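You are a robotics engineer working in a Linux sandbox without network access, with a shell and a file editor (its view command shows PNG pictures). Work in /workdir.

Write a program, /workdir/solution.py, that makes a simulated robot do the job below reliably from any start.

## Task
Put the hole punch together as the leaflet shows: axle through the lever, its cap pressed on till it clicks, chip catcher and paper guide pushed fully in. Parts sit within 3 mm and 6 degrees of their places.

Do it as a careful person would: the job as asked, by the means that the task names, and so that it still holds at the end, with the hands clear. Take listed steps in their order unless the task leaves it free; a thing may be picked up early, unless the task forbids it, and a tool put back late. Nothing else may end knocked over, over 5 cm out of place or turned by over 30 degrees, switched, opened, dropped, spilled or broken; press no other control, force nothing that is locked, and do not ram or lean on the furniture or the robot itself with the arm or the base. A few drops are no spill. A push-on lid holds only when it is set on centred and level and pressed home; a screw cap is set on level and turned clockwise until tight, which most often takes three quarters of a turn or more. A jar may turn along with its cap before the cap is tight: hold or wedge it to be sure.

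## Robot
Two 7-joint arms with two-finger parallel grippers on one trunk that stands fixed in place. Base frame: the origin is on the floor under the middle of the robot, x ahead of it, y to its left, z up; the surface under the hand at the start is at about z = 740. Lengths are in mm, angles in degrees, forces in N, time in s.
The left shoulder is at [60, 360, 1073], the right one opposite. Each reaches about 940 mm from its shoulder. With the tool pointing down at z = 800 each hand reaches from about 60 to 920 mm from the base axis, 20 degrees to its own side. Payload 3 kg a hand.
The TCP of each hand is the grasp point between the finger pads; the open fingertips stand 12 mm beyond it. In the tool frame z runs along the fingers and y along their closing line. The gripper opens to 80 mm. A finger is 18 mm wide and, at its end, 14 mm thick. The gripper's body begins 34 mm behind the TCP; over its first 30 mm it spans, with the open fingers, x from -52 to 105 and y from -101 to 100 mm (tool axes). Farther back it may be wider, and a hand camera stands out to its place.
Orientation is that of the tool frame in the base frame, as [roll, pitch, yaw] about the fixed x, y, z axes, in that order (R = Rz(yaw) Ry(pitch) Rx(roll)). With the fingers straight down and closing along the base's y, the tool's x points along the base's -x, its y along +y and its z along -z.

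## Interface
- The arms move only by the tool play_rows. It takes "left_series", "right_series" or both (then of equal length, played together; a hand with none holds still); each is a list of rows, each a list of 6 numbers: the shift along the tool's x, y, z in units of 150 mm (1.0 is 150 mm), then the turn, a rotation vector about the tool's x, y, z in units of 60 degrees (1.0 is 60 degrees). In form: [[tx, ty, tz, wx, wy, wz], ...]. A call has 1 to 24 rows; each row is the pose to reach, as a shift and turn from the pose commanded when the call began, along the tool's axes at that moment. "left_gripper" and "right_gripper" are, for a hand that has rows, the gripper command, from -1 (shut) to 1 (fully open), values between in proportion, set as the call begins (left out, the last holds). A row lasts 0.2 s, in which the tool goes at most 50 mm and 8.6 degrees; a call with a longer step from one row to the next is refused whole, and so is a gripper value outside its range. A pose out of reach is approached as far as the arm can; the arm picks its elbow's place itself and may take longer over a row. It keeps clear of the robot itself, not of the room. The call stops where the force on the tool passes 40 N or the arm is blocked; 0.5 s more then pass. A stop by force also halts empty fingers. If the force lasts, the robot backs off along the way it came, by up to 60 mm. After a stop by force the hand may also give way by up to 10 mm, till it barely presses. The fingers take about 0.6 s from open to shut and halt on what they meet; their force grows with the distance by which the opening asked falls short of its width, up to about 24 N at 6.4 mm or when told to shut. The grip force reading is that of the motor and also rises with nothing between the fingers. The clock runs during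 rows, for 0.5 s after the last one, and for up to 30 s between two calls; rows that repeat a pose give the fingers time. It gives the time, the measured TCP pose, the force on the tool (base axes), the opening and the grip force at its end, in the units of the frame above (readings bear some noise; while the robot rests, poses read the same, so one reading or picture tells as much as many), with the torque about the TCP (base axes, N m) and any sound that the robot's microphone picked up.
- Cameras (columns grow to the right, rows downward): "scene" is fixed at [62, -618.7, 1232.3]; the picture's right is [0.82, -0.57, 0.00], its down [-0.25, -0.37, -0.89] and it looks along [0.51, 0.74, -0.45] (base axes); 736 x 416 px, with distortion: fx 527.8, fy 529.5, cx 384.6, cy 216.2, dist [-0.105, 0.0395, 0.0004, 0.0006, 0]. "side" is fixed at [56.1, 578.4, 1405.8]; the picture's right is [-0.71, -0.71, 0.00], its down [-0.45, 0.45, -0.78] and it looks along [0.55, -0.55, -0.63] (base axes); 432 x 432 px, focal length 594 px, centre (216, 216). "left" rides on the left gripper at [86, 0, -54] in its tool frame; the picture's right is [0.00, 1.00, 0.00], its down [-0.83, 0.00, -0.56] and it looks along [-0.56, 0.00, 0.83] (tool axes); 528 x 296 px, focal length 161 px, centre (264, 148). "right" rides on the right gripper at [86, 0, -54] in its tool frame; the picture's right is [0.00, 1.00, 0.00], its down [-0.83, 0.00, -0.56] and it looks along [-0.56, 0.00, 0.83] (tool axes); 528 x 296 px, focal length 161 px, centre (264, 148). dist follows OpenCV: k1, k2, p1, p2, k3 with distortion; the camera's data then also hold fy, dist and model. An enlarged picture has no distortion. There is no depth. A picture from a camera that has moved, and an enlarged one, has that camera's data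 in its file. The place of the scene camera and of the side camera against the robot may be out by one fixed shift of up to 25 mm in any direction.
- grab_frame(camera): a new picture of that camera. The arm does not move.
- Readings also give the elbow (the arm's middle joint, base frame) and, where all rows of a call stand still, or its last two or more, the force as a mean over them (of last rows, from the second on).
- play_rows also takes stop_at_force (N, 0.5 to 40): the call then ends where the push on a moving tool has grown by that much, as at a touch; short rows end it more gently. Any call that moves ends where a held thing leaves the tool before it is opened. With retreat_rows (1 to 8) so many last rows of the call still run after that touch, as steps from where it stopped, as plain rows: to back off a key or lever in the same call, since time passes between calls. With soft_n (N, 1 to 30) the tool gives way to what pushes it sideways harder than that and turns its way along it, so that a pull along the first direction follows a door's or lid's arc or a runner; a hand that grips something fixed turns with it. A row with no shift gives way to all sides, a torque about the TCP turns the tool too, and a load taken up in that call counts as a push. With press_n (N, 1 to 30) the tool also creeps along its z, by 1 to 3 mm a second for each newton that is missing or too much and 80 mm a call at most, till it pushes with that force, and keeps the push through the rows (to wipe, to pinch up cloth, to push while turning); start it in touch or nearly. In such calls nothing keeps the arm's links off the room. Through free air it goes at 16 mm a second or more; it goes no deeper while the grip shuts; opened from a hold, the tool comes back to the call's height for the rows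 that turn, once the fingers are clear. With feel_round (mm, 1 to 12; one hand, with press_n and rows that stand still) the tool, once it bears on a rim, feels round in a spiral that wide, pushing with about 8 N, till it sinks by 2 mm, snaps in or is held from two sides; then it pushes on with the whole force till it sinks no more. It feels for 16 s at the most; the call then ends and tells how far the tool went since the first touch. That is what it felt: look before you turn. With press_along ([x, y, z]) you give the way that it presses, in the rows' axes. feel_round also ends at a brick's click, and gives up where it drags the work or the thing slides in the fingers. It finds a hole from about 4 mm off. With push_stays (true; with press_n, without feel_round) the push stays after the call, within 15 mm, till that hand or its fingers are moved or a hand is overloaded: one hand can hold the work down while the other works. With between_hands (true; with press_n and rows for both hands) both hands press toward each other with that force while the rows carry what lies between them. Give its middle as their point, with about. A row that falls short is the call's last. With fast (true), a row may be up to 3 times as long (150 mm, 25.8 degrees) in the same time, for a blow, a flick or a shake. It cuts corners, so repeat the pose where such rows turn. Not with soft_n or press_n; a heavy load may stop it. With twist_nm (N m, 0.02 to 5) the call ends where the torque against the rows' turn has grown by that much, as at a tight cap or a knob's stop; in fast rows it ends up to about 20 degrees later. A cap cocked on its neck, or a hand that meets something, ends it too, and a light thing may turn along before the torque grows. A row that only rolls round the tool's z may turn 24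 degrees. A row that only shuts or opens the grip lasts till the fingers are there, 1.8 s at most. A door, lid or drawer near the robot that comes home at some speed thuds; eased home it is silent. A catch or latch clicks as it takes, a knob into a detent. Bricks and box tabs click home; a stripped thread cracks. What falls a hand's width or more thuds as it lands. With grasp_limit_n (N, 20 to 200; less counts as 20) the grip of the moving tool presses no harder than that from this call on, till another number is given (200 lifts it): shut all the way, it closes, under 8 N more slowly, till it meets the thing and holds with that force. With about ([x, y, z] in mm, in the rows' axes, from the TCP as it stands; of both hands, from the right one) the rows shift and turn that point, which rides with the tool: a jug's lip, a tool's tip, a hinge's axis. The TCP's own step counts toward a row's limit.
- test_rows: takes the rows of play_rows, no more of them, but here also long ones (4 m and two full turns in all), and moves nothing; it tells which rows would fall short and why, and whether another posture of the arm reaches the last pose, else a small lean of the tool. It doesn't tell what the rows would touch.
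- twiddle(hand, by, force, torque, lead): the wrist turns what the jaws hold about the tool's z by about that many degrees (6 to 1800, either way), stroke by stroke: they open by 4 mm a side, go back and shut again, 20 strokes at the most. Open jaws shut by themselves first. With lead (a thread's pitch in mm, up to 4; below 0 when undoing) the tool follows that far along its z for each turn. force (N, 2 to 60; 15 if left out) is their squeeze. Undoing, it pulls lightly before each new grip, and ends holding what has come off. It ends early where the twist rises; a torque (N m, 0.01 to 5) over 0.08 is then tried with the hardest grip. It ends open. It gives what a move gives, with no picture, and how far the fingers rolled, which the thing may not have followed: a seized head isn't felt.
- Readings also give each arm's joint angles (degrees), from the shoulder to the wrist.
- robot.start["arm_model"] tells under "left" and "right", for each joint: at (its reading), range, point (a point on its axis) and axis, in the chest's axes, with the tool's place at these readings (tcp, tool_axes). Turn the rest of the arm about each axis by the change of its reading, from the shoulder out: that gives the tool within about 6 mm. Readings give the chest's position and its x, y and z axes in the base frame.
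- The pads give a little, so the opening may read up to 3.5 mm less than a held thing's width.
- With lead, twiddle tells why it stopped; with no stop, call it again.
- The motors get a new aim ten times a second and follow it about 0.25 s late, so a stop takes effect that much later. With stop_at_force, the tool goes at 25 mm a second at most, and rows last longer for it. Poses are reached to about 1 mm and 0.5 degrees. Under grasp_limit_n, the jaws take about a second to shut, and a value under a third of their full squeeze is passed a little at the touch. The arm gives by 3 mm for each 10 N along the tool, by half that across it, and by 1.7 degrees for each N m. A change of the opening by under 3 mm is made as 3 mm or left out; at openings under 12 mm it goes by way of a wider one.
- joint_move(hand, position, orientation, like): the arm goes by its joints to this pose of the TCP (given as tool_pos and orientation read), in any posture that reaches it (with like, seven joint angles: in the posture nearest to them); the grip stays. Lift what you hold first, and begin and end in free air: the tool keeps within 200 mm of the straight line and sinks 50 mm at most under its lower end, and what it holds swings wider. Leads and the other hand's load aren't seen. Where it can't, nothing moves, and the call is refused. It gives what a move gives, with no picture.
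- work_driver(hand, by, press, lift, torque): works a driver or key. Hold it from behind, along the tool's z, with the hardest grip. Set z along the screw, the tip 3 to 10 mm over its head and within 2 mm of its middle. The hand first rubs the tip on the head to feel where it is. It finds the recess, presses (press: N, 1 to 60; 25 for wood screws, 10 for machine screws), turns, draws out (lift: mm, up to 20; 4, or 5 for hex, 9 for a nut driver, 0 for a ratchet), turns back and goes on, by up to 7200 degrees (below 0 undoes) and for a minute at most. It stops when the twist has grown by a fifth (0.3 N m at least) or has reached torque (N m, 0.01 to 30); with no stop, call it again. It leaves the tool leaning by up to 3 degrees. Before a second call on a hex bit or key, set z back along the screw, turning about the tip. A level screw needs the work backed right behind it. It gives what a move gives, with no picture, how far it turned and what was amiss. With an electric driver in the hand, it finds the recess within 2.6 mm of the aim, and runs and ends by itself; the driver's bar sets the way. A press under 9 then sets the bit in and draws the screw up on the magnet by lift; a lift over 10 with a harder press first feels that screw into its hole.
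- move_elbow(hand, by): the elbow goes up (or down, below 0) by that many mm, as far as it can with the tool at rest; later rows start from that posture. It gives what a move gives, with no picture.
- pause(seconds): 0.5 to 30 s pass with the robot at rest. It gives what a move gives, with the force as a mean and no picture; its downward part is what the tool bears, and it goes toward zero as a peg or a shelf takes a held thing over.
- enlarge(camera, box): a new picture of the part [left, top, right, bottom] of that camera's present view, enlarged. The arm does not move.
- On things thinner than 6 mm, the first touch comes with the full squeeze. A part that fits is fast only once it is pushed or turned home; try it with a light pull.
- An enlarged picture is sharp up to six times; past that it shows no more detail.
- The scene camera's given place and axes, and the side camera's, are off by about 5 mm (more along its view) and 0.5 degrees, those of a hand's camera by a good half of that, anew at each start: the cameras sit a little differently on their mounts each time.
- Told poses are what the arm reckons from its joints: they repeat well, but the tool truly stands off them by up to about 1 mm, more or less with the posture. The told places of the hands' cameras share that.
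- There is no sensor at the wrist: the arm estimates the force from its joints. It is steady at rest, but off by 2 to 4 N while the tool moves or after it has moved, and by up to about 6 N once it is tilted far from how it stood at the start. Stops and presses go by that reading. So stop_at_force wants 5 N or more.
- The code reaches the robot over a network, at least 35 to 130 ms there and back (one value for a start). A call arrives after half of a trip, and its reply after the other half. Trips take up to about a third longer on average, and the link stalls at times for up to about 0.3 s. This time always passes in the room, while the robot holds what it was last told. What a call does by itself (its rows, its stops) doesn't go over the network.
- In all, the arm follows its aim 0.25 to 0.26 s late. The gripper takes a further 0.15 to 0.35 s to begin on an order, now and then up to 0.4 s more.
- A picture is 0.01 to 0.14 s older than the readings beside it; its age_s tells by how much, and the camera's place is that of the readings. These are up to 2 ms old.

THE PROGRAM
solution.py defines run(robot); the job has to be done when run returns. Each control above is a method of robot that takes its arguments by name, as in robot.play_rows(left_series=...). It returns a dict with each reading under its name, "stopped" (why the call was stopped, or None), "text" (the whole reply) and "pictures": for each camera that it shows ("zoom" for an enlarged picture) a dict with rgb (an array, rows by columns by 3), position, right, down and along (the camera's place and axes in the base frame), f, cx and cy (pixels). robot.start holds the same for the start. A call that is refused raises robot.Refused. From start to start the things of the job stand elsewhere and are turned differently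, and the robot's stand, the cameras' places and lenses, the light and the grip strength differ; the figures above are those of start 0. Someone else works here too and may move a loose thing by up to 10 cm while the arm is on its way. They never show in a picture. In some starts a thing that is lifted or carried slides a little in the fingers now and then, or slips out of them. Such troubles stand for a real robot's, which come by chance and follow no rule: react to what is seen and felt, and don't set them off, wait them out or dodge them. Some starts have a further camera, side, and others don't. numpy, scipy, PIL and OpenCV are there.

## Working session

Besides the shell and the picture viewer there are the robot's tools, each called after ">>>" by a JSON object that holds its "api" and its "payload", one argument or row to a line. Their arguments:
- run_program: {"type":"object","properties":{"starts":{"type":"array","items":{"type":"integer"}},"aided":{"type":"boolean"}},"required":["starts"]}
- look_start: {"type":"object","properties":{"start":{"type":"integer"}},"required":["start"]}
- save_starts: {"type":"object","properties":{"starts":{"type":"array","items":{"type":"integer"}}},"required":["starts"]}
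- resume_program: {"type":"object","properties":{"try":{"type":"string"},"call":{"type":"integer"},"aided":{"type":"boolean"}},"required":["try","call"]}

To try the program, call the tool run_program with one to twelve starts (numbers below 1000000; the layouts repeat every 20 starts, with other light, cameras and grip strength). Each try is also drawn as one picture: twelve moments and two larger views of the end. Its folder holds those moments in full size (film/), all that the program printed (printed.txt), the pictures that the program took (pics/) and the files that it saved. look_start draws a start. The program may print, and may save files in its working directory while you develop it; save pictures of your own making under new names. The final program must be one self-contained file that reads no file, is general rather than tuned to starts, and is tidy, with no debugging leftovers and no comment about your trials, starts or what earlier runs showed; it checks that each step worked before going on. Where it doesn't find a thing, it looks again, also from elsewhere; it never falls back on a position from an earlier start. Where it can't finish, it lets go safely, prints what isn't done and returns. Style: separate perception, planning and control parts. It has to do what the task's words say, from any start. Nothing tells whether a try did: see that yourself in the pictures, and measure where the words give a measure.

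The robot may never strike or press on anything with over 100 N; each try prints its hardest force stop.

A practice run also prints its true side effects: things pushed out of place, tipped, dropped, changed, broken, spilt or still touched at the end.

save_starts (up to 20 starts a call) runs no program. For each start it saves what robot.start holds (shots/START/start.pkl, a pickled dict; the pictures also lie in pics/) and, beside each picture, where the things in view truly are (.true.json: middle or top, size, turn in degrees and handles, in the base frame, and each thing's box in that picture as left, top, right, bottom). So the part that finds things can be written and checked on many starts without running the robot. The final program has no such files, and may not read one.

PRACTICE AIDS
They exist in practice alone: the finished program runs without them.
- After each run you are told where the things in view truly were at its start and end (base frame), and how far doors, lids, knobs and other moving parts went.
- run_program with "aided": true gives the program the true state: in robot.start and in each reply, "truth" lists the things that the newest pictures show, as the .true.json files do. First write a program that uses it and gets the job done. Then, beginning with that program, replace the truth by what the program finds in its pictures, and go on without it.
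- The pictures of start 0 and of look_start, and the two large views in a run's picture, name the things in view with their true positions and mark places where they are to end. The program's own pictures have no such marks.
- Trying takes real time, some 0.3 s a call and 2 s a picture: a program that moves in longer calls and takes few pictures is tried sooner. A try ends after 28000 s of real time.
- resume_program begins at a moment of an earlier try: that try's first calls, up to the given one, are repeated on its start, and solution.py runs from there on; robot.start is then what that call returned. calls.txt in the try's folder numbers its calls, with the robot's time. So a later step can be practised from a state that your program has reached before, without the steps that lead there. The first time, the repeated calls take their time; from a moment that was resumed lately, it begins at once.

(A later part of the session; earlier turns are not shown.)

```bash
cd /workdir/dev; cat src/12_parts.py; cat src/60_job.py
```

```text
# The frame's origin is under its middle, with x toward its back. A loose part's x runs from its leading tip to the end
# by which it is held, and its z is up.

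def section(x, half_width, bottom, top, lean=0.0):
    return [(x + lean, -half_width, bottom), (x + lean, half_width, bottom), (x, half_width, top), (x, -half_width, top)]


def frame_shape():
    shape = Shape(3.0)
    shape.box((-75, 75), (-61, 61), (0, 21.1))
    shape.box((40, 75), (-55, 55), (21.1, 67))
    shape.box((40, 43.2), (-55, 55), (67, 70.8))
    shape.box((71, 75), (-55, 55), (67, 73.6))
    for side in (-1, 1):
        shape.box((40, 75), (side * 55, side * 61), (21.1, 94))
        shape.box((2.9, 40), (side * 28.1, side * 52.1), (25, 44.6))
        shape.circle((57, side * 55, 79.1), Y, 4.6)
        shape.circle((57, side * 61, 79.1), Y, 4.6)
        shape.circle((15, side * 40, 44.6), Z, 3.1)
        shape.circle((15, side * 40, 48), Z, 9)
        shape.circle((15, side * 40, 48), Z, 11.25)
    shape.outline([(-0.7, -61, 4), (30.7, -61, 4), (30.7, -61, 15.8), (-0.7, -61, 15.8)])
    shape.outline([(-50.3, 61, 4), (-36.5, 61, 4), (-36.5, 61, 15.7), (-50.3, 61, 15.7)])
    return shape.finish()


def headed_rod_shape(radius, length, head_radius, head_length, chamfer, spacing):
    shape = Shape(spacing, shiny=True)
    shape.round((0, 0, 0), (2.7, 0, 0), 1.3, radius, rims=(True, False))
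    shape.round((2.7, 0, 0), (length - head_length, 0, 0), radius, rims=(False, True))
    shape.round((length - head_length, 0, 0), (length - chamfer, 0, 0), head_radius, rims=(True, chamfer > 0.5))
    shape.round((length - chamfer, 0, 0), (length, 0, 0), head_radius, head_radius - chamfer, edges=False)
    shape.circle((length, 0, 0), X, head_radius - chamfer)
    return shape.finish()


def spring_shape():
    shape = Shape(1.2, detail=2.2, trust=0.05)
    shape.round((1, 0, 0), (19, 0, 0), 6.85)
    for x, end in ((1, 0), (19, 20)):
        shape.round((x, 0, 0), (end, 0, 0), 6.7, 5.8, edges=False)
        shape.circle((end, 0, 0), X, 4.8)
    for x in np.linspace(3, 17, 7):
        shape.stripe((x, 0, 0), X, 6.85)
    return shape.finish()


def cap_shape():
    shape = Shape(1.2)
    shape.round((0, 0, 0), (16.8, 0, 0), 8.9, rims=(True, False))
    shape.round((16.8, 0, 0), (17.8, 0, 0), 8.9, 7.8, rims=(False, True))
    shape.circle((0, 0, 0), X, 4.6)
    return shape.finish()


def lever_shape():
    shape = Shape(3.0)
    shape.box((-12.9, 12.9), (-53.9, 53.9), (-12, 11.6))
    shape.box((12.9, 52.1), (-53.9, 53.9), (-3.8, 11.6))
    shape.loft(section(52.1, 17, 0, 10), section(100.8, 17, 13.3, 22.2, 2.5))
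    shape.loft(section(100.8, 18.3, 14.5, 22.4, 2.5), section(137, 18.3, 24, 31.8, 2.5))
    for side in (-1, 1):
        shape.circle((0, side * 53.9, 0), Y, 4.5)
    return shape.finish()


def catcher_shape():
    shape = Shape(2.5)
    shape.loft(section(0, 12.5, 2, 9), section(4, 15.3, 0, 11))
    shape.box((4, 5.5), (-15.3, 15.3), (0, 11))
    shape.box((5.5, 112.2), (-13.3, 13.3), (0, 2))
    shape.box((112.2, 115.2), (-15.3, 15.3), (0, 11))
    for side in (-1, 1):
        shape.box((5.5, 112.2), (side * 13.3, side * 15.3), (0, 11))
    shape.box((115.2, 131), (-15, 15), (-0.5, 25.7))
    return shape.finish()


def guide_shape():
    shape = Shape(2.5)
    shape.loft(section(0, 4.2, 2, 9), section(4.7, 6.55, 0, 10.8))
    shape.box((4.7, 131), (-6.55, 6.55), (0, 10.8))
    shape.box((131, 143.8), (-10.7, 10.7), (-0.5, 27.6))
    return shape.finish()


def bushings_shape(shape):
    for y in (-19.3, -66.5):
        shape.round((-100, y, 0), (-100, y, 20), 9, edges=False)
    return shape


def board_shape():
    """The kit's board with its pegs, bushings and rests."""
    shape = bushings_shape(Shape(6.0))
    shape.box((-130, 130), (-290, 290), (-BOARD_THICKNESS, 0))
    for y in (28.5, 76):
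        shape.round((-100, y, 0), (-100, y, 7.5), 3, edges=False)
    shape.box((20, 101), (176, 186.5), (0, 7.5), edges=False)
    for y in (-129.5, -209.5):
        for x, height in (((96, 100), 19), ((100, 109), 14.3), ((109, 113), 19)):
            shape.box(x, (y - 7, y + 7), (0, height), edges=False)
    shape.box((-33.5, -6.5), (-261.3, -247.6), (0, 5), edges=False)
    for x in (-33.5, -10.5):
        shape.box((x, x + 4), (-261.3, -247.6), (5, 8), edges=False)
    return shape.finish()


def leaflet_shape():
    """The leaning card, with its origin at the middle of its foot."""
    shape = Shape(12.0)
    shape.loft(section(0, 211, 0, 262, 0) + np.outer((0, 0, 151, 151), X), section(190, 211, 0, 262), edges=False)
    shape.outline(shape.rings[0][0] + 4 * Z)
    return shape.finish()


def patch_shape():
    """A piece of the ground, for planning views of it."""
    shape = Shape(8.0)
    for radius in (12, 28):
        shape.circle((0, 0, 3), Z, radius)
    return shape.finish()


@functools.cache
def fingers_shape(opening):
    shape = Shape()
    for side in (-1, 1):
        shape.box((-9, 9), side * (opening / 2 + np.array([0, 14])), (-7, 12), edges=False)
        shape.box((-11, 11), side * (opening / 2 + np.array([5, 27])), (-34, -7), edges=False)
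    return shape.finish()


def palm_shape():
    """The gripper's body and the wrist, in the tool's frame."""
    shape = Shape()
    shape.box((-20, 20), (-102, 102), (-60, -34), edges=False)
    shape.box((-20, 28), (-102, 102), (-110, -60), edges=False)
    shape.box((-52, -20), (-18, 18), (-86, -47), edges=False)
    shape.round((0, 0, -110), (0, 0, -265), 46, 60, edges=False)
    return shape.finish()


def camera_shape():
    shape = Shape()
    shape.box((76, 110), (-12, 12), (-82, -48), edges=False)
    shape.box((28, 90), (-8, 8), (-100, -74), edges=False)
    return shape.finish()


BOARD_THICKNESS = 8.0

SHAPES = {
    "board": board_shape(),
    "bushings": bushings_shape(Shape()).finish(),
    "leaflet": leaflet_shape(),
    "patch": patch_shape(),
    "palm": palm_shape(),
    "camera": camera_shape(),
    "frame": frame_shape(),
    "spring": spring_shape(),
    "pin": headed_rod_shape(2.85, 47.7, 7.85, 9.6, 0.3, 1.5),
    "lever": lever_shape(),
    "axle": headed_rod_shape(3.9, 149.4, 8.95, 15.8, 1.0, 2.0),
    "cap": cap_shape(),
    "catcher": catcher_shape(),
    "guide": guide_shape(),
}



# ======================================================================================================================
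# The job
# ======================================================================================================================

STEPS = ("spring", "pin", "lever", "axle", "cap", "catcher", "guide")
ON_BOARD, SLIDING = (3, 3, 1.2, 0.15, 0.15, 1), (0.6, 0.6, 0.4, 0.05, 0.05, 0.3)
GIVE = 0.55
HOME = 1.8
SETBACKS = 14
PECKS = [(0, 0, 0), (0, 0, 1.7), (0, 0, -1.7), (1.4, 0, 0), (-1.4, 0, 0), (0, 0, 3.4), (0, 0, -3.4)]


class Assembly(Cell):
    """Picks the parts up and fits them. `frame` is the frame as the last close pictures showed it."""

    def __init__(self, robot):
        super().__init__(robot)
        self.frame = self.carried = self.last_sight = self.watcher = None
        self.last_seen, self.sightings = np.zeros(3), []

    # ---- Taking and leaving

    def pick(self, thing, plan):
        """Grips a part and lifts it, unless a last look shows it to lie the other way round."""
        arm, scene = plan.arm, self.scene
        self.park(arm.other)
        target = plan.origin @ plan.grasp
        up = unit(Z - target[:3, 1] * target[2, 1])
        arm.jaws(plan.width + SLACK + 1)
        self.travel(arm, shifted(target, 35 * up))
        view = self.picture(arm, cube(apply(thing.pose, thing.shape.corners), 6))
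        body = Body(thing.shape, plan.origin, (1.5, 1.5, 0.05, 0.2, 0.2, 2))
        if body.outline(view).lengths.sum() > 30:
            body.search([view], (5, 5, 0, 0, 0, 0), np.ones(6), 1, 0.2)
            if body.share(refine([view], [body], (1.5, 1, 0.7), view.station)) < 0.12:
                raise Setback(f"the {thing.kind} is no longer there")
        thing.pose = right_way_round([view], body.pose, body.pose) if thing.kind == "cap" else body.pose
        if thing.pose is not body.pose:
            return
        target = body.pose @ plan.grasp
        arm.line(shifted(target, 20 * up))
        stopped = arm.reach(target, 5, stop_at_force=8)
        if gap(arm.tool, target)[0] > 2.5:
            if stopped:
                tips = fingers_shape(round(arm.opening)).skin(1.5)
                scene.bumps = np.vstack([scene.bumps, apply(arm.tool, tips[tips[:, 2] > 11])])
            else:
                arm.shunned.append(target)
            raise Setback(f"the fingers do not get down to the {thing.kind}")
        grip = inverse(shifted(target, (arm.tool - target)[:3, 3])) @ body.pose
        grip[1, 3] = inverse(plan.grasp)[1, 3]
        arm.jaws(0)
        if not plan.narrowest < arm.opening < plan.width + 2:
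            arm.jaws(plan.width + SLACK)
            raise Setback(f"the {thing.kind} is not gripped")
        scene.things.remove(thing)
        scene.forgive()
        arm.load, self.carried = Body(thing.shape, grip, IN_HAND, arm.hand), (thing, plan)
        self.last_sight, self.sightings = self.picture(arm, cube(apply(arm.tool @ grip, thing.shape.corners), 15)), []
        if arm.shift(30 * Z, 8):
            raise Setback(f"the {thing.kind} did not come up")

    def let_go(self):
        thing, plan = self.carried
        arm = plan.arm
        thing.pose = arm.tool @ arm.load.pose
        self.scene.things.append(thing)
        self.carried = arm.load = arm.way_out = None
        arm.jaws(plan.width + SLACK - 2)
        arm.shift(40 * Z, 10)

    def put_down(self, target):
        arm = self.carried[1].arm
        self.travel(arm, shifted(target, 20 * Z))
        arm.line(shifted(target, 0.3 * Z), 3, stop_at_force=6)
        self.let_go()

    def make_room(self, thing):
        """Slides the frame away from a part that lies too close to it to be gripped."""
        drag = plan_drag(self.scene, self.arms, thing)
        if drag is None:
            self.scene.dismiss(thing)
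            raise Setback(f"the {thing.kind} cannot be gripped")
        arm, tool, shift = drag
        self.park(arm.other)
        arm.jaws(WALL_OPENING)
        self.travel(arm, shifted(tool, 40 * Z))
        arm.way_out = arm.tool
        if arm.reach(tool, 5, stop_at_force=8):
            raise Setback("the fingers do not get down to the frame")
        arm.jaws(0)
        arm.shift(shift, 3, stop_at_force=14)
        arm.jaws(WALL_OPENING)
        self.scene.move_frame(shifted(self.scene.frame, (arm.tool - tool)[:3, 3]))
        arm.way_out = shifted(arm.tool, 40 * Z)

    # ---- Fitting

    def track_frame(self, views, trusted, again=False):
        """Fits the frame to close pictures, and returns them with their cameras corrected."""
        self.frame = Body(SHAPES["frame"], *((self.frame.pose, SLIDING) if again else (self.scene.frame, ON_BOARD)))
        self.frame.search(views, (14, 14, 0, 0, 0, 4.5), np.full(6, 1.5), 1.5, 0.5 if again else 0.05)
        views = refine(views if again else register(views, self.frame, trusted), [self.frame], (3, 2, 1.2), trusted)
        if self.frame.share(views) < 0.22:
            raise Setback("the frame is not where it was")
        before = [place for _, place in self.scene.solids()]
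        self.scene.move_frame(self.frame.pose)
        for view in views:
            view.blockers = [item for item in view.blockers if not any(item[1] is old for old in before)] + self.scene.solids()
        return views

    def measure(self, arm, views, again=False):
        """Fits the frame and the part in the hand to pictures of both, of which the first is that hand's own.

        When it is done again, the other hand has not moved since, and its camera's pose is known from the last time.
        """
        for view in views:
            if again and view.station is not arm.station:
                view.camera = self.watcher
        views = self.track_frame(views, arm.station, again)
        (thing, plan), load, expected, fits = self.carried, arm.load, arm.load.pose, []
        slid = load.has_slid(self.last_sight, views[0])
        earlier, frame = [] if slid else self.sightings, self.frame.pose
        for slip in (0.02 if again else 0.4, 1, 2.5)[:2 + slid]:
            for load.pose, load.spreads in grip_guesses(thing.kind, load, expected, views, slip, not again):
                self.frame.pose = frame
                corrected = refine(views, [self.frame, load], (2, 1.5, 1, 0.7, 0.5), arm.station)
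                borne_out, length = load.support(corrected)
                merit = (borne_out + 0.35 * length * load.share(earlier)) / (1 + 0.1 * slip)
                merit -= (slip >= 1) * (20 if again or not slid else 3)
                fits.append((merit, borne_out / length, load.pose, self.frame.pose, corrected))
        _, share, load.pose, self.frame.pose, views = max(fits, key=lambda fit: fit[0])
        self.last_sight, self.watcher = views[0], views[-1].camera
        self.sightings = earlier if again and not slid else views
        if slid and share < 0.13 and not again:
            load.pose = expected
            raise Setback(f"the {thing.kind} is not in the hand as it should be")
        if slid and pad_insets(apply(load.pose, plan.contact)).max() < 1.5:
            raise Setback(f"the {thing.kind} is about to slip out of the fingers")

    def tool_on(self, place, like=None):
        """The tool pose that holds the carried part at a pose on the frame."""
        thing, plan = self.carried
        return tool_for(thing.kind, plan.arm.load.pose, self.frame.pose @ place, plan.arm.tool if like is None else like)

    def tool_at(self, distance, like=None):
        """The tool pose that holds the carried part at a distance from home."""
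        return self.tool_on(self.carried[1].seat.before(distance), like)

    def line_up(self):
        """Takes the carried part through the stages of its seat with both cameras on it; tells whether it went in."""
        thing, plan = self.carried
        arm, helper, seat = plan.arm, plan.arm.other, plan.seat
        self.frame = Body(SHAPES["frame"], self.scene.frame, ON_BOARD)
        focus = apply(self.frame.pose, seat.mouth(helper.side))

        def pictures(camera):
            held = apply(arm.tool @ arm.load.pose, thing.shape.corners)
            if thing.kind in ("spring", "pin"):
                zones = [np.vstack([held, cube(focus, 32)])]
            elif camera is arm:
                zones = [np.vstack([held, cube(focus, 50)])]
            else:
                zones = [np.vstack([held, cube([focus, apply(self.frame.pose, 30 * Z)], 45)]), cube(focus, 28)]
            return [self.picture(camera, zone) for zone in zones]

        self.travel(arm, self.tool_at(seat.stages[0], plan.goal @ plan.grasp))
        views = pictures(arm)
        subjects = [(self.frame.shape, self.frame.pose, 35), (thing.shape, arm.tool @ arm.load.pose, 65)]
        for _ in self.tour(helper, focus, subjects, 190, [views[0].camera[:3, 3]], self.frame.pose[:3, :3] @ seat.way):
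            views += pictures(helper)
        self.measure(arm, views)
        last = self.tool_at(plan.short)
        if gap(arm.load.pose, inverse(plan.grasp))[1] > 8 and np.isinf(Terrain(self.scene).hand_costs(last, plan.width + 6)[0]):
            raise Setback(f"the {thing.kind} has slid in the fingers")
        arm.way_out = self.tool_at(seat.stages[0])
        for stage, nearer in zip(seat.stages, seat.stages[1:]):
            arm.reach(self.tool_at(stage))
            for place in seat.path(stage, nearer):
                if arm.reach(self.tool_on(place), 4, stop_at_force=8) and gap(arm.tool, self.tool_at(nearer))[0] > 2:
                    return False
            self.measure(arm, pictures(arm) + pictures(helper), again=True)
            if seat.offsets(inverse(self.frame.pose) @ arm.tool @ arm.load.pose)[0] > nearer + 3:
                return False
        return self.feed_in() if seat.brace else True

    def feed_in(self):
        """Slides the carried part into the frame while the other hand holds against it; tells whether it went in.

        If its tip meets the wall, it is tried a little higher, lower and to the sides.
        """
        plan = self.carried[1]
        arm, seat, grip = plan.arm, plan.seat, plan.arm.load.pose
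        arm.reach(self.tool_at(seat.stages[-1]))
        self.brace(arm.other, seat, self.tool_at(plan.short))
        for offset in PECKS:
            arm.load.pose = with_tip_moved(grip, arm.tool[:3, :3].T @ self.frame.pose[:3, :3] @ offset)
            start = self.tool_at(seat.stages[-1])
            arm.reach(start)
            arm.line(self.tool_at(max(seat.stages[-1] - 24, 6)), 4, stop_at_force=12)
            if gap(arm.tool, start)[0] > 18:
                return True
            arm.line(start)
        arm.load.pose = grip
        return False

    def insert(self):
        """Takes the carried part to its seat and lets it go there."""
        thing, plan = self.carried
        arm, seat = plan.arm, plan.seat
        if not any(self.line_up() for _ in range(3)):
            raise Setback(f"the {thing.kind} does not go in")
        if plan.short:
            arm.line(self.tool_at(plan.short), 5, stop_at_force=15)
        elif seat.brace:
            thing.clicked = self.push(arm, self.tool_at(0), seat)
        self.let_go()
        thing.seat, thing.short = seat, max(seat.offsets(inverse(self.frame.pose) @ thing.pose)[0], 0)
        self.scene.move_frame(self.frame.pose)

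    def touch(self, arm, point, direction, opening, short, without=(), other_goal=None):
        """Brings the fingertips to a distance from where they would bear on an upright face, and returns that pose."""
        other = arm.other
        goals = np.array([other.tool, other.tool if other_goal is None else other_goal])
        other_balls = other.kinematics.balls(other.kinematics.solve(goals, other.angles)[0])
        target = plan_touch(arm, Terrain(self.scene, without), point, direction, opening, other_balls)
        if target is None:
            raise Setback("there is no room for the fingers")
        arm.withdraw()
        arm.jaws(opening)
        self.travel(arm, shifted(target, -(short + 10) * direction))
        arm.way_out = arm.tool
        arm.reach(shifted(target, -short * direction), 3, stop_at_force=8)
        return target

    def brace(self, arm, seat, other_goal=None):
        point, opening = seat.brace
        against = -self.frame.pose[:3, :3] @ seat.way
        self.touch(arm, apply(self.frame.pose, point), against, opening, 0.5, other_goal=other_goal)

    def push(self, arm, home, seat):
        """Pushes toward the tool pose at which a part is home, and on against the other hand; tells whether it clicked."""
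        way = self.frame.pose[:3, :3] @ seat.way
        arm.line(shifted(home, -6 * way), 8, stop_at_force=17)
        clicked, give = arm.clicked(), GIVE * seat.force * way
        return arm.press((home - arm.tool)[:3, 3] + give, -give, seat.force) or clicked

    def press_home(self, thing):
        """Pushes a part that sticks out of the frame with the fingertips, while the other hand holds against it."""
        seat = thing.seat
        arm = next(arm for arm in self.arms if arm.hand in seat.hands)
        end = apply(self.frame.pose @ seat.pose, GRIPS[thing.kind][0][0][:3, 3] * (0, 1, 1) + thing.shape.corners[:, 0].max() * X)
        self.park(arm)
        self.brace(arm.other, seat)
        home = self.touch(arm, end, self.frame.pose[:3, :3] @ seat.way, 0, max(thing.short, 0) + 3, [thing])
        thing.clicked = self.push(arm, home, seat) or thing.clicked
        thing.short = 0.0
        for hand in (arm, arm.other):
            hand.withdraw()

    def examine(self, thing, least_share=0.22, looks=2):
        """Looks whether a fitted part is on its seat and how far from home; if it is not, it counts as loose."""
        scene, seat, eyes = self.scene, thing.seat, []
        depths = np.arange(-1, 2) if thing.kind == "spring" else np.arange(-6, max(seat.stages[:3][-1], thing.short + 10))
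        for _ in range(looks):
            end = apply(thing.pose, GRIPS[thing.kind][0][0][:3, 3])
            arm = self.nearer_arm(end)
            mouth = apply(scene.frame, seat.mouth(arm.side))
            subjects = [(thing.shape, thing.pose, 50), (SHAPES["frame"], scene.frame, 50)]
            zone = np.vstack([cube(mouth, 40), cube(end, 25)])
            views = self.two_views(arm, (mouth + end) / 2, subjects, zone, 190, eyes)
            views = self.track_frame(views, views[0].station)
            body = Body(thing.shape, self.frame.pose @ seat.pose, (1, 1, 1, 1.5, 1.5, 1.5))
            body.choose(views, np.array([self.frame.pose @ seat.before(depth) for depth in depths]), 1.2,
                        np.exp(-0.2 * np.minimum(np.abs(depths - thing.short) / 5, 1)))
            thing.share = body.share(refine(views, [body], (2, 1.5, 1, 0.7), views[0].station))
            short, aside = seat.offsets(inverse(self.frame.pose) @ body.pose)
            if thing.share > least_share and aside < 3 and (seat.brace or thing.kind == "spring" or abs(short) < 2.8):
                thing.short = short if seat.brace else 0.0
                thing.pose = self.frame.pose @ seat.before(thing.short)
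                return
            eyes = [view.camera[:3, 3] for view in views]
        thing.seat, thing.pose = None, body.pose
        raise Setback(f"the {thing.kind} is not on its seat")

    def secure(self, thing):
        """Checks a fitted part, and presses it home if it is to be pushed and is not."""
        self.examine(thing)
        for presses in range(3):
            silent = thing.kind == "cap" and not thing.clicked and not presses
            if not thing.seat.brace or (thing.short < HOME and not silent):
                return
            self.press_home(thing)
            self.examine(thing)
        if thing.short >= HOME:
            raise Setback(f"the {thing.kind} does not go home")

    def fell_into_place(self, kind):
        """Looks whether a part that was lost sits on a free seat."""
        for seat in self.scene.free_seats(kind):
            thing = Thing(kind, self.scene.frame @ seat.pose)
            thing.seat = seat
            self.scene.things.append(thing)
            try:
                self.examine(thing, 0.3, 1)
            except Setback:
                self.scene.things.remove(thing)
            else:
                self.secure(thing)
                return True
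        return False

    def locate(self, kind):
        """A loose part of this kind, seen from close by, or None if it turns out to be on its seat."""
        thing = self.confirm(kind)
        if thing is None:
            self.survey()
            thing = self.confirm(kind)
        if thing is None and self.fell_into_place(kind):
            return None
        for spot in hiding_places(self.scene, self.last_seen):
            if thing is None:
                self.search_at(spot, kind)
                thing = self.confirm(kind)
        if thing is None:
            self.scene.forgive()
            raise Setback(f"no {kind} is to be found")
        return thing

    def fit(self, kind):
        """Takes a part one leg of its way: to its seat, or to a place where it can be gripped better."""
        thing = self.locate(kind)
        if thing is None:
            return
        self.last_seen = thing.middle
        plan = plan_transfer(self.scene, self.arms, thing, self.scene.free_seats(kind))
        if plan is None:
            self.make_room(thing)
            return
        self.pick(thing, plan)
        if self.carried and plan.seat:
            self.insert()
            self.secure(thing)
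        elif self.carried:
            self.put_down(plan_rest(self.scene, plan.arm, kind) if plan.goal is None else plan.goal @ plan.grasp)

    # ---- The whole job

    def clear_hands(self):
        """Puts down what is carried and takes both hands away."""
        if self.carried:
            thing, plan = self.carried
            if plan.arm.opening < plan.narrowest:
                self.carried = plan.arm.load = None
                self.last_seen = plan.arm.tool[:3, 3]
            plan.arm.withdraw()
            self.park(plan.arm.other)
            if self.carried:
                self.put_down(plan_rest(self.scene, plan.arm, thing.kind))
        for arm in sorted(self.arms, key=lambda arm: -arm.tool[2, 3]):
            self.park(arm)

    def missing(self):
        return [kind for kind in STEPS for _ in range(KIT[kind] - len(self.scene.fitted(kind)))]

    def work(self):
        """Takes stock, checks the parts that nothing holds in yet, and fits the rest."""
        if self.scene.board is not None:
            self.clear_hands()
        self.survey()
        step = STEPS.index((self.missing() or STEPS[-1:])[0])
        for kind in STEPS[max(step - 1, 0):step + 1]:
            for thing in self.scene.fitted(kind):
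                self.secure(thing)
        for _ in range(3 * len(self.missing())):
            if self.missing():
                self.fit(self.missing()[0])
        self.clear_hands()

    def give_up(self):
        """Lets go of everything as safely as can be, and tells what is left to do."""
        for _ in range(3 * (self.scene.board is not None)):
            with contextlib.suppress(Setback):
                self.clear_hands()
        short = [thing.kind for thing in self.scene.things if thing.seat and thing.seat.brace and thing.short >= HOME]
        print("Not done:", ", ".join(short + self.missing()) or "the last check")


def run(robot):
    assembly = Assembly(robot)
    for _ in range(SETBACKS):
        try:
            assembly.work()
        except Setback as setback:
            print(f"Setback: {setback}.")
        else:
            if not assembly.missing():
                return
    assembly.give_up()
```

```bash
cd /workdir/dev; cat src/34_grasps.py; cat src/40_arm.py
```

```text
# ======================================================================================================================
# Planning: grasps and transfers
# ======================================================================================================================

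# The lines on which the pads can bear, the best first: a frame at the line's middle whose y is the closing line, the
# line's length, and the part's width there. The spare ones only serve to lay a part down elsewhere.
GRIPS = {
    "spring": [(pose((10, 0, 0)), 20, 13.7)],
    "pin": [(pose((43.1, 0, 0)), 9.8, 15.7)],
    "lever": [(pose((x, 0, z)) @ turn(Y, -15), 18, width) for x, z, width in ((67, 8.7, 34), (82, 12.6, 34), (116, 22.4, 36.6))],
    "axle": [(pose((141.2, 0, 0)), 15, 17.9)],
    "cap": [(pose((8.4, 0, 0)), 16.8, 17.8)],
    "catcher": [(pose((123, 0, 14)), 15.8, 30.4)],
    "guide": [(pose((137.4, 0, 15)), 12.8, 21.4)],
}
SPARE_GRIPS = {
    "spring": [(pose((10, 0, 0)) @ turn(Z, 90), 10, 20)],
    "lever": [(pose((19.6, y, 6)) @ turn(Z, 90), 20, 65) for y in (-40, 40)],
    "axle": [(pose((95, 0, 0)), 20, 7.8)],
    "catcher": [(pose((85, 0, 6)), 20, 30.6)] + [(pose((123.1, 0, 21)) @ turn(Z, a), 28, 15.8) for a in (-90, 90)],
    "guide": [(pose((85, 0, 6)), 20, 13.1)] + [(pose((137.4, 0, 22)) @ turn(Z, a), 20, 12.8) for a in (-90, 90)],
}
SLACK = 11.0
RIGHTING = 25
COST = operator.attrgetter("cost")


class Seat:
    """Where a part belongs on the frame, and how it gets there.

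    It is lined up at each of the `stages`, distances from home of which at most two leave it clear of the frame, and
    may be let go as far as `short` from home. `brace` is where the other hand's fingertips hold the frame against the
    push of `force` newtons, and their opening. `feints` (distance, x, y, roll) take it past one wall at a time.
    """

    def __init__(self, place, way, stages, hands=("left", "right"), short=0, brace=None, force=0, span=0, feints=()):
        self.pose, self.way, self.stages, self.hands = place, way, stages, hands
        self.short, self.brace, self.force, self.span, self.feints = short, brace, force, span, feints

    def mouth(self, side):
        """Where the part enters the frame; of a seat that spans the frame, the end on this side."""
        return self.before(self.stages[:2][-1])[:3, 3] + side * self.span * (Y - Z / 3)

    def before(self, distance):
        return shifted(self.pose, -distance * self.way)

    def path(self, start, end):
        """The poses by which a part goes from one distance to a smaller one."""
        return [shifted(self.before(distance), (x, y, 0)) @ turn(X, roll)
                for distance, x, y, roll in self.feints if start > distance > end] + [self.before(end)]

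    def offsets(self, place):
        """How far a part at a pose on the frame is from home along the way, and how far beside the way."""
        offset = (self.pose - place)[:3, 3]
        return offset @ self.way, np.linalg.norm(np.cross(offset, self.way))


PAST_CHEEKS = [(33, 0, -1.2, 4), (26.5, 0, -1.2, 4), (26.5, 0, 2.3, 4), (21, 0, 1.5, 0)]
INTO_CRADLE = [(9, -1.2, 0, 0), (4.3, -1.2, 0, 0), (4.3, 1.2, 0, 0), (1.5, 1.2, 0, 0)]
SEATS = {
    "spring": [Seat(pose((15, y, 44.6)) @ UPRIGHT, -Z, (20, 8, 0.5)) for y in (-40, 40)],
    "pin": [Seat(pose((15, y, 26.2)) @ UPRIGHT, -Z, (55, 43, 23, 0.5)) for y in (-40, 40)],
    "lever": [Seat(pose((57, 0, 79.1)) @ turn(Z, 180), -Z, (46, 34, 11, 0.3), span=50, feints=PAST_CHEEKS + INTO_CRADLE)],
    "axle": [Seat(pose((57, 72.6, 79.1)) @ turn(Z, -90), Y, (151, 139), ("right",), 0, ((57, 61, 79), 18), 18)],
    "cap": [Seat(pose((57, 62, 78.6)) @ turn(Z, 90), -Y, (28,), ("left",), 0, ((57, -76.8, 79), 0), 30)],
    "catcher": [Seat(pose((15, 54.2, 4.4)) @ turn(Z, -90), Y, (132, 120), ("right",), 45, ((6, 61, 15), 16), 27)],
    "guide": [Seat(pose((-43.4, -29.5, 4.4)) @ turn(Z, 90), -Y, (108, 96), ("left",), 0, ((-45, -61, 15), 16), 27)],
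}


def pad_insets(points):
    """How far points, given in the tool's frame, lie inside the rim of the finger pads."""
    return np.min([9 - np.abs(points[..., 0]), 12 - points[..., 2], points[..., 2] + 7], axis=0)


class Grasps:
    """Grasps of a part that differ only by a shift: a tool pose in the part's frame, the shifts, and their costs."""

    SHIFTS = np.array([(x, 0, z) for x in range(-6, 11, 2) for z in range(11)], float)

    def __init__(self, kind, rank, grip, angle, yaw):
        line, length, self.width = grip
        self.spare = rank >= len(GRIPS[kind])
        self.tool = line @ turn(Y, angle) @ hand_pose((0, 0, 0), yaw)
        self.shifts = self.SHIFTS * (1, 1, 1 if abs(angle) <= 90 else -1) @ line[:3, :3].T
        back, shifts = inverse(self.tool), (self.shifts @ self.tool[:3, :3])[:, None]
        self.contact = apply(line, np.outer(np.linspace(-0.5, 0.5, 21) * length, X))
        inset = pad_insets(apply(back, self.contact) - shifts)
        bearing = np.clip(inset / 4, 0, 1).mean(axis=1) * length
        self.costs = np.where(bearing > 2.5, 8 / np.maximum(bearing, 1), np.inf) - 0.01 * inset.max(axis=1) + 0.6 * rank
        layers = (1,) if kind in ROUND else (1, 0.6, 0.2)
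        skin = apply(back, np.vstack([SHAPES[kind].skin(7.0) * (1, layer, 1) for layer in layers]))
        for shape, margin in ((fingers_shape(round(self.width + 6)), 1), (SHAPES["palm"], 4), (SHAPES["camera"], 4)):
            near = skin[shape.distance(skin) < 20]
            if len(near):
                self.costs[shape.distance((near - shifts).reshape(-1, 3)).reshape(len(shifts), -1).min(axis=1) < margin] = np.inf


@functools.cache
def grasps_of(kind):
    angles = np.arange(-90, 91, 11.25) if kind in ROUND else np.arange(-180, 180, 15)
    grips = enumerate(GRIPS[kind] + SPARE_GRIPS.get(kind, []))
    families = [Grasps(kind, rank, grip, angle, yaw) for rank, grip in grips for angle in angles for yaw in (0, 180)]
    return [family for family in families if np.isfinite(family.costs).any()]


def spins(kind, place):
    return [levelled(kind, place) @ turn(X, spin) for spin in range(0, 360, 18)] if kind in ROUND else [place]


def equivalents(kind, place):
    """The poses in which a part would look the same."""
    return spins(kind, place) + [end_for_end(kind, spun) for spun in spins(kind, place) if kind == "spring"]


def rate_holds(arm, terrain, kind, places, approach=STILL):
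    """For every grasp, the cost of holding the part at the best of these places, and which place that is.

    With its fingers shut, the hand also has to fit at the places moved by each shift of the approach.
    """
    families = grasps_of(kind)
    table = np.full((len(places), len(families), len(Grasps.SHIFTS)), np.inf)
    least = np.full(len(families), np.inf)
    tools = np.array(places)[:, None] @ np.array([family.tool for family in families])
    chosen = np.argwhere((tools[..., 2, 2] < -0.35) & (np.abs(tools[..., 2, 1]) < 0.4))
    if len(chosen):
        candidates = tools[tuple(chosen.T)]
        costs = reach_costs(arm, candidates, terrain) + 2 * np.abs(candidates[:, 2, 1])
        for (i, j), cost in zip(chosen[costs.argsort()], np.sort(costs)):
            if cost < least[j] + 0.1:
                usable = np.isfinite(families[j].costs)
                shifts = families[j].shifts[usable] @ places[i][:3, :3].T
                table[i, j, usable] = cost + np.max([terrain.hand_costs(
                    shifted(tools[i, j], back), families[j].width + (2 if back.any() else SLACK), shifts)
                    for back in approach], axis=0)
                least[j] = table[:, j].min()
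    return table.min(axis=0), table.argmin(axis=0)


@dataclasses.dataclass
class Transfer:
    """How an arm takes a part from its origin to a goal, with the tool at `grasp` in the part's frame.

    The fingers meet the part at `width`, along the points of `contact`, and may turn it until they are at `narrowest`.
    """

    arm: object
    cost: float
    width: float
    narrowest: float
    grasp: np.ndarray
    origin: np.ndarray
    goal: np.ndarray = None
    seat: Seat = None
    short: float = 0.0
    contact: np.ndarray = None


def best_transfer(arm, kind, origins, goals, takes, gives, seat=None, short=0.0):
    """An arm's best way of taking a part from one of its equivalent poses to one of several others."""
    families = grasps_of(kind)
    costs = np.array([family.costs for family in families]) + takes[0] + gives[0]
    best = np.unravel_index(costs.argmin(), costs.shape)
    family = families[best[0]]
    return Transfer(arm, costs[best], family.width, family.width - 4.5, shifted(family.tool, family.shifts[best[1]]),
                    origins[takes[1][best]], goals[gives[1][best]], seat, short, family.contact)


def pinches(points):
    """Where the fingers can close on a small part whose skin is given in the tool's axes: TCPs, width and costs."""
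    for x in np.arange(points[:, 0].min(), points[:, 0].max() + 1, 4):
        band = points[np.abs(points[:, 0] - x) < 8]
        low, high = band[:, 1].min(), band[:, 1].max()
        contacts = np.array([band[np.abs(band[:, 1] - side) < 0.7].mean(axis=0) for side in (low, high)])
        skew = np.linalg.norm((contacts[0] - contacts[1])[::2]) / (high - low)
        inset = 9 - np.abs(contacts[:, 0] - x).max()
        depths = np.array([-2.0, 0, 1.5, 3, 5][0 if high - low > 13 and skew < 0.1 else 2:])
        if skew < 0.5 and high - low < 80 - SLACK:
            tcps = np.array([(x, (low + high) / 2, contacts[:, 2].max() + depth - 12) for depth in depths])
            yield tcps, high - low, 5 * skew + 2 / inset + 1.2 * np.maximum(3 - depths, 0) ** 1.3 / 2


def plan_pinch(arms, terrain, thing):
    """A makeshift grasp that does for lifting a small part out of a tight place, or None."""
    skin = apply(thing.pose, thing.shape.skin(1.5))
    tools = np.array([hand_pose(thing.middle + 8 * Z, yaw, tilt) @ turn(X, roll)
                      for yaw in range(0, 360, 15) for tilt in (-40, -25, -12, 0, 12, 25, 40) for roll in (-14, 0, 14)])
    reach = np.array([reach_costs(arm, tools, terrain) for arm in arms]) + 4 * np.abs(tools[:, 2, 1])
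    best, least = None, np.inf
    for i in reach.min(axis=0).argsort():
        rotation, effort = tools[i, :3, :3], reach[:, i].min()
        for tcps, width, costs in pinches(skin @ rotation) if effort < least else ():
            if effort + costs.min() < least:
                tcps = tcps @ rotation.T
                costs = effort + costs + terrain.hand_costs(pose(tcps[0], rotation), width + SLACK, tcps - tcps[0])
                if costs.min() < least:
                    least, grasp = costs.min(), inverse(thing.pose) @ pose(tcps[costs.argmin()], rotation)
                    best = Transfer(arms[reach[:, i].argmin()], least, width, 2.0, grasp, thing.pose)
    return best


def resting_poses(scene, terrain, kind):
    """Free places at which a part can be put down to be gripped anew."""
    shape = SHAPES[kind]
    postures = [turn(Z, heading) for heading in range(0, 360, 45)] + [UPRIGHT] * (kind in ("spring", "cap"))
    for spot in terrain.flat_spots(shape.extent + 30, scene.board[:2, 3] * (1, 0.5) - (130, 0), 3):
        for posture in postures:
            yield scene.settle(kind, pose(spot) @ posture @ pose(-shape.middle), 10 * (kind in ("pin", "axle", "lever")))


def plan_transfer(scene, arms, thing, seats):
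    """How to take a part to a free seat, or else to a place from which it can go there next.

    A part that lies on its side is laid down nearly upright, and rights itself.
    """
    kind, terrain = thing.kind, Terrain(scene, [thing])
    origins = equivalents(kind, thing.pose)
    takes = {arm: rate_holds(arm, terrain, kind, origins) for arm in arms}
    endings = []
    for seat, arm in itertools.product(seats, arms):
        for short in {seat.short, seat.short / 2, 0} if arm.hand in seat.hands else ():
            goals = spins(kind, scene.frame @ seat.before(short))
            approach = np.outer(np.arange(0, seat.stages[0] - short + 15, 16), -scene.frame[:3, :3] @ seat.way)
            costs, which = rate_holds(arm, terrain, kind, goals, approach if seat.brace else STILL)
            costs[[family.spare for family in grasps_of(kind)]] = np.inf
            endings.append((arm, goals, (costs + short / 100, which), seat, short))

    def onward(places, holds):
        return min((best_transfer(arm, kind, places, goals, holds[arm], *rest) for arm, goals, *rest in endings), key=COST)

    best = onward(origins, takes)
    least = best.cost - 2.5
    for place in resting_poses(scene, terrain, kind) if best.cost > 5 else ():
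        drops = places = equivalents(kind, place)
        gives = holds = {arm: rate_holds(arm, terrain, kind, places) for arm in arms}
        if kind in ROLLS and abs(thing.pose[2, 1]) > 0.5:
            drops = [scene.settle(kind, place @ turn(X, roll), 0) for roll in (-RIGHTING, RIGHTING)]
            gives = {arm: rate_holds(arm, terrain, kind, drops) for arm in arms}
        first = min((best_transfer(arm, kind, origins, drops, takes[arm], gives[arm]) for arm in arms), key=COST)
        cost = 0.5 * first.cost + onward(places, holds).cost
        if cost < least:
            best, least = first, cost
    if best.cost > 6 and kind in SMALL:
        best = min(best, plan_pinch(arms, terrain, thing) or best, key=COST)
    return best if np.isfinite(best.cost) else None


def plan_rest(scene, arm, kind):
    """The tool pose at which an arm can best put down what it holds."""
    terrain = Terrain(scene)
    places = [alike for place in resting_poses(scene, terrain, kind) for alike in equivalents(kind, place)]
    tools = np.array(places) @ inverse(arm.load.pose)
    tools = tools[tools[:, 2, 2] < min(-0.35, tools[:, 2, 2].min() + 0.1)]
    costs = reach_costs(arm, tools, terrain) + 2 * np.abs(tools[:, 2, 1])
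    costs += np.minimum([terrain.hand_costs(tool, arm.opening + SLACK)[0] for tool in tools], 10)
    return tools[costs.argmin()]


def with_tip_moved(grip, offset):
    """The likeliest pose of a part in the hand if its tip is off by so much: a long part swings, a short one slides."""
    tip = grip[:3, 3]
    swing = np.cross(tip, offset) / (tip @ tip + 60 ** 2)
    return nudge(np.r_[offset - np.cross(swing, tip), np.degrees(swing)]) @ grip


def tool_for(kind, grip, goal, tool):
    """The tool pose that brings a part, held at `grip`, to a goal; a round part spins as little as can be from `tool`."""
    if kind in ROUND:
        held = tool @ grip
        swing = turn(np.cross(held[:3, 0], goal[:3, 0]), angle_between(held[:3, 0], goal[:3, 0]))
        goal = pose(goal[:3, 3], swing[:3, :3] @ held[:3, :3])
    return goal @ inverse(grip)


# ======================================================================================================================
# Control: one arm
# ======================================================================================================================

ROWS = 24
RELIEF = 0.4


class Setback(Exception):
    """Something did not go as planned."""


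class Arm:
    """An arm with its gripper and camera.

    `load` is the body that it holds, `way_out` the pose by which it leaves, and `shunned` are poses that it did not reach.
    """

    def __init__(self, robot, hand):
        self.robot, self.hand = robot, hand
        self.side = 1 if hand == "left" else -1
        self.kinematics = Kinematics(robot.start, hand)
        self.home = hand_pose((430, self.side * 440, 1100), -self.side * 25, -15)
        self.parked = self.kinematics.postures(self.home[None])[0][0]
        self.mount, self.station, self.shunned = MOUNT, object(), []
        self.load = self.way_out = self.other = None
        self.read(robot.start)

    def read(self, reply):
        rotation = Rotation.from_euler("xyz", reply[self.hand + "_orientation"], degrees=True).as_matrix()
        self.tool = pose(reply[self.hand + "_tool_pos"], rotation)
        self.angles = np.array(reply[self.hand + "_joint angles"], float)
        self.opening = reply[self.hand + "_gripper_width"]
        self.force = np.array(reply[self.hand + "_force"], float)

    def call(self, control, **arguments):
        """Runs one of the robot's controls; returns why it was stopped, if it was."""
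        try:
            self.reply = control(**arguments)
        except self.robot.Refused as refusal:
            raise Setback(f"a move was refused: {refusal}") from refusal
        for arm in (self, self.other):
            arm.read(self.reply)
        return self.reply["stopped"]

    def series(self, poses):
        return {self.hand + "_series": [(as_six(inverse(self.tool) @ p) / np.repeat([150, 60], 3)).tolist() for p in poses]}

    def play(self, poses, **options):
        """Moves through poses, as far as the arm keeps up with them; returns why it was stopped, if it was."""
        for first in range(0, len(poses), ROWS):
            distance, angle = gap(self.tool, poses[first])
            if distance > 49.5 or angle > 8.5:
                break
            stopped = self.call(self.robot.play_rows, **self.series(poses[first:first + ROWS]), **options)
            if stopped:
                return stopped
        return None

    def press(self, shift, other_shift, force):
        """Moves both hands at once until one of them pushes with the force, and eases off; tells whether it clicked."""
        def move(shares, shifts, **options):
            for arm, offset in zip((self, self.other), shifts):
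                options |= arm.series([shifted(arm.tool, share * offset) for share in shares])
            self.call(self.robot.play_rows, **options)

        move(np.arange(1, ROWS + 1) / ROWS, (shift, other_shift), stop_at_force=force)
        clicked = self.clicked()
        for _ in range(3):
            squeeze = (self.other.force - self.force) @ unit(shift) / 2
            if squeeze > 6:
                move((0.5, 1), np.outer((-1, 1), RELIEF * squeeze * unit(shift)))
                clicked = clicked or self.clicked()
        return clicked

    def clicked(self):
        return any(sound in str(self.reply.get("heard")) for sound in ("snap", "click"))

    def line(self, target, step=30.0, **options):
        return self.play(between(self.tool, target, step, step / 4) + [target], **options)

    def shift(self, offset, step=30.0, **options):
        return self.line(shifted(self.tool, offset), step, **options)

    def reach(self, target, step=10.0, **options):
        """Moves straight to a pose nearby and takes up what is left of the way."""
        stopped = self.line(target, step, **options)
        for _ in range(2):
            distance, angle = gap(self.tool, target)
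            if not stopped and distance + 2 * angle > 0.6:
                stopped = self.line(target, step, **options)
        return stopped

    def withdraw(self):
        """Backs out of a tight place, if it is in one."""
        way_out, self.way_out = self.way_out, None
        if way_out is not None:
            self.line(way_out, 8)

    def raise_elbow(self):
        """Brings the elbow back up if it has swung far to one side."""
        for _ in range(3):
            if 45 < abs(self.angles[2]) < 135 and abs(self.angles[1]) > 20:
                self.call(self.robot.move_elbow, hand=self.hand, by=300)

    def straighten(self):
        """At home, takes up the usual posture again."""
        angles = Rotation.from_matrix(self.home[:3, :3]).as_euler("xyz", degrees=True)
        self.call(self.robot.joint_move, hand=self.hand, position=self.home[:3, 3].tolist(),
                  orientation=angles.tolist(), like=self.parked.tolist())

    def jaws(self, opening):
        self.play([self.tool] * 3, **{self.hand + "_gripper": float(np.clip(opening / 40 - 1, -1, 1))})

    def balls(self):
        return self.kinematics.balls(self.angles, self.load)

    def solids(self):
        """The hand's shapes and poses, with its load."""
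        opening = round(self.opening)
        return [(fingers_shape(opening), self.tool), (SHAPES["palm"], self.tool)] + (
            [(self.load.shape, self.tool @ self.load.pose)] if self.load else [])

    def enlargement(self, centre, zoom):
        half = np.round(WIDE_SIZE / zoom / 2)
        centre = np.round(np.clip(centre, half, WIDE_SIZE - half))
        box = [int(v) for v in np.r_[centre - half, centre + half]]
        return self.robot.enlarge(camera=self.hand, box=box)["pictures"]["zoom"]

    def mosaic(self, rows):
        """One sharp picture from a pair of enlargements at each of these rows of the camera's view."""
        return stitch([self.enlargement((column, row), 4) for row in rows for column in (204, 324)])

    def framing(self, points):
        """The middle and the zoom of the largest enlargement that shows these points."""
        local = apply(inverse(self.tool @ self.mount), points)
        pixels = np.clip(WIDE_SIZE / 2 + WIDE_FOCAL * local[:, :2] / np.maximum(local[:, 2:], 20), 0, WIDE_SIZE)
        zoom = np.min(WIDE_SIZE / (np.ptp(pixels, axis=0) + 4))
        return (pixels.min(axis=0) + pixels.max(axis=0)) / 2, np.clip(zoom, 1.2, 6)

    def view(self, picture, blockers=()):
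        tools = {arm.hand: arm.tool for arm in (self, self.other)}
        blockers = list(blockers) + self.solids() + self.other.solids() + [(SHAPES["camera"], self.other.tool)]
        return View(picture, self.tool @ self.mount, tools, self.station, blockers)

    def wide_view(self):
        return self.view(self.robot.grab_frame(camera=self.hand)["pictures"][self.hand])

    def calibrate(self):
        """Finds the camera's true pose on the tool from pictures of the fingers."""
        shots = []
        for opening, zoom in ((14, 4.0), (80, 2.3)):
            self.jaws(opening)
            self.play([self.tool] * 3)
            shots.append((View(self.enlargement((264, 218), zoom), np.eye(4)), self.opening))
        self.mount = fit_mount(shots)
```

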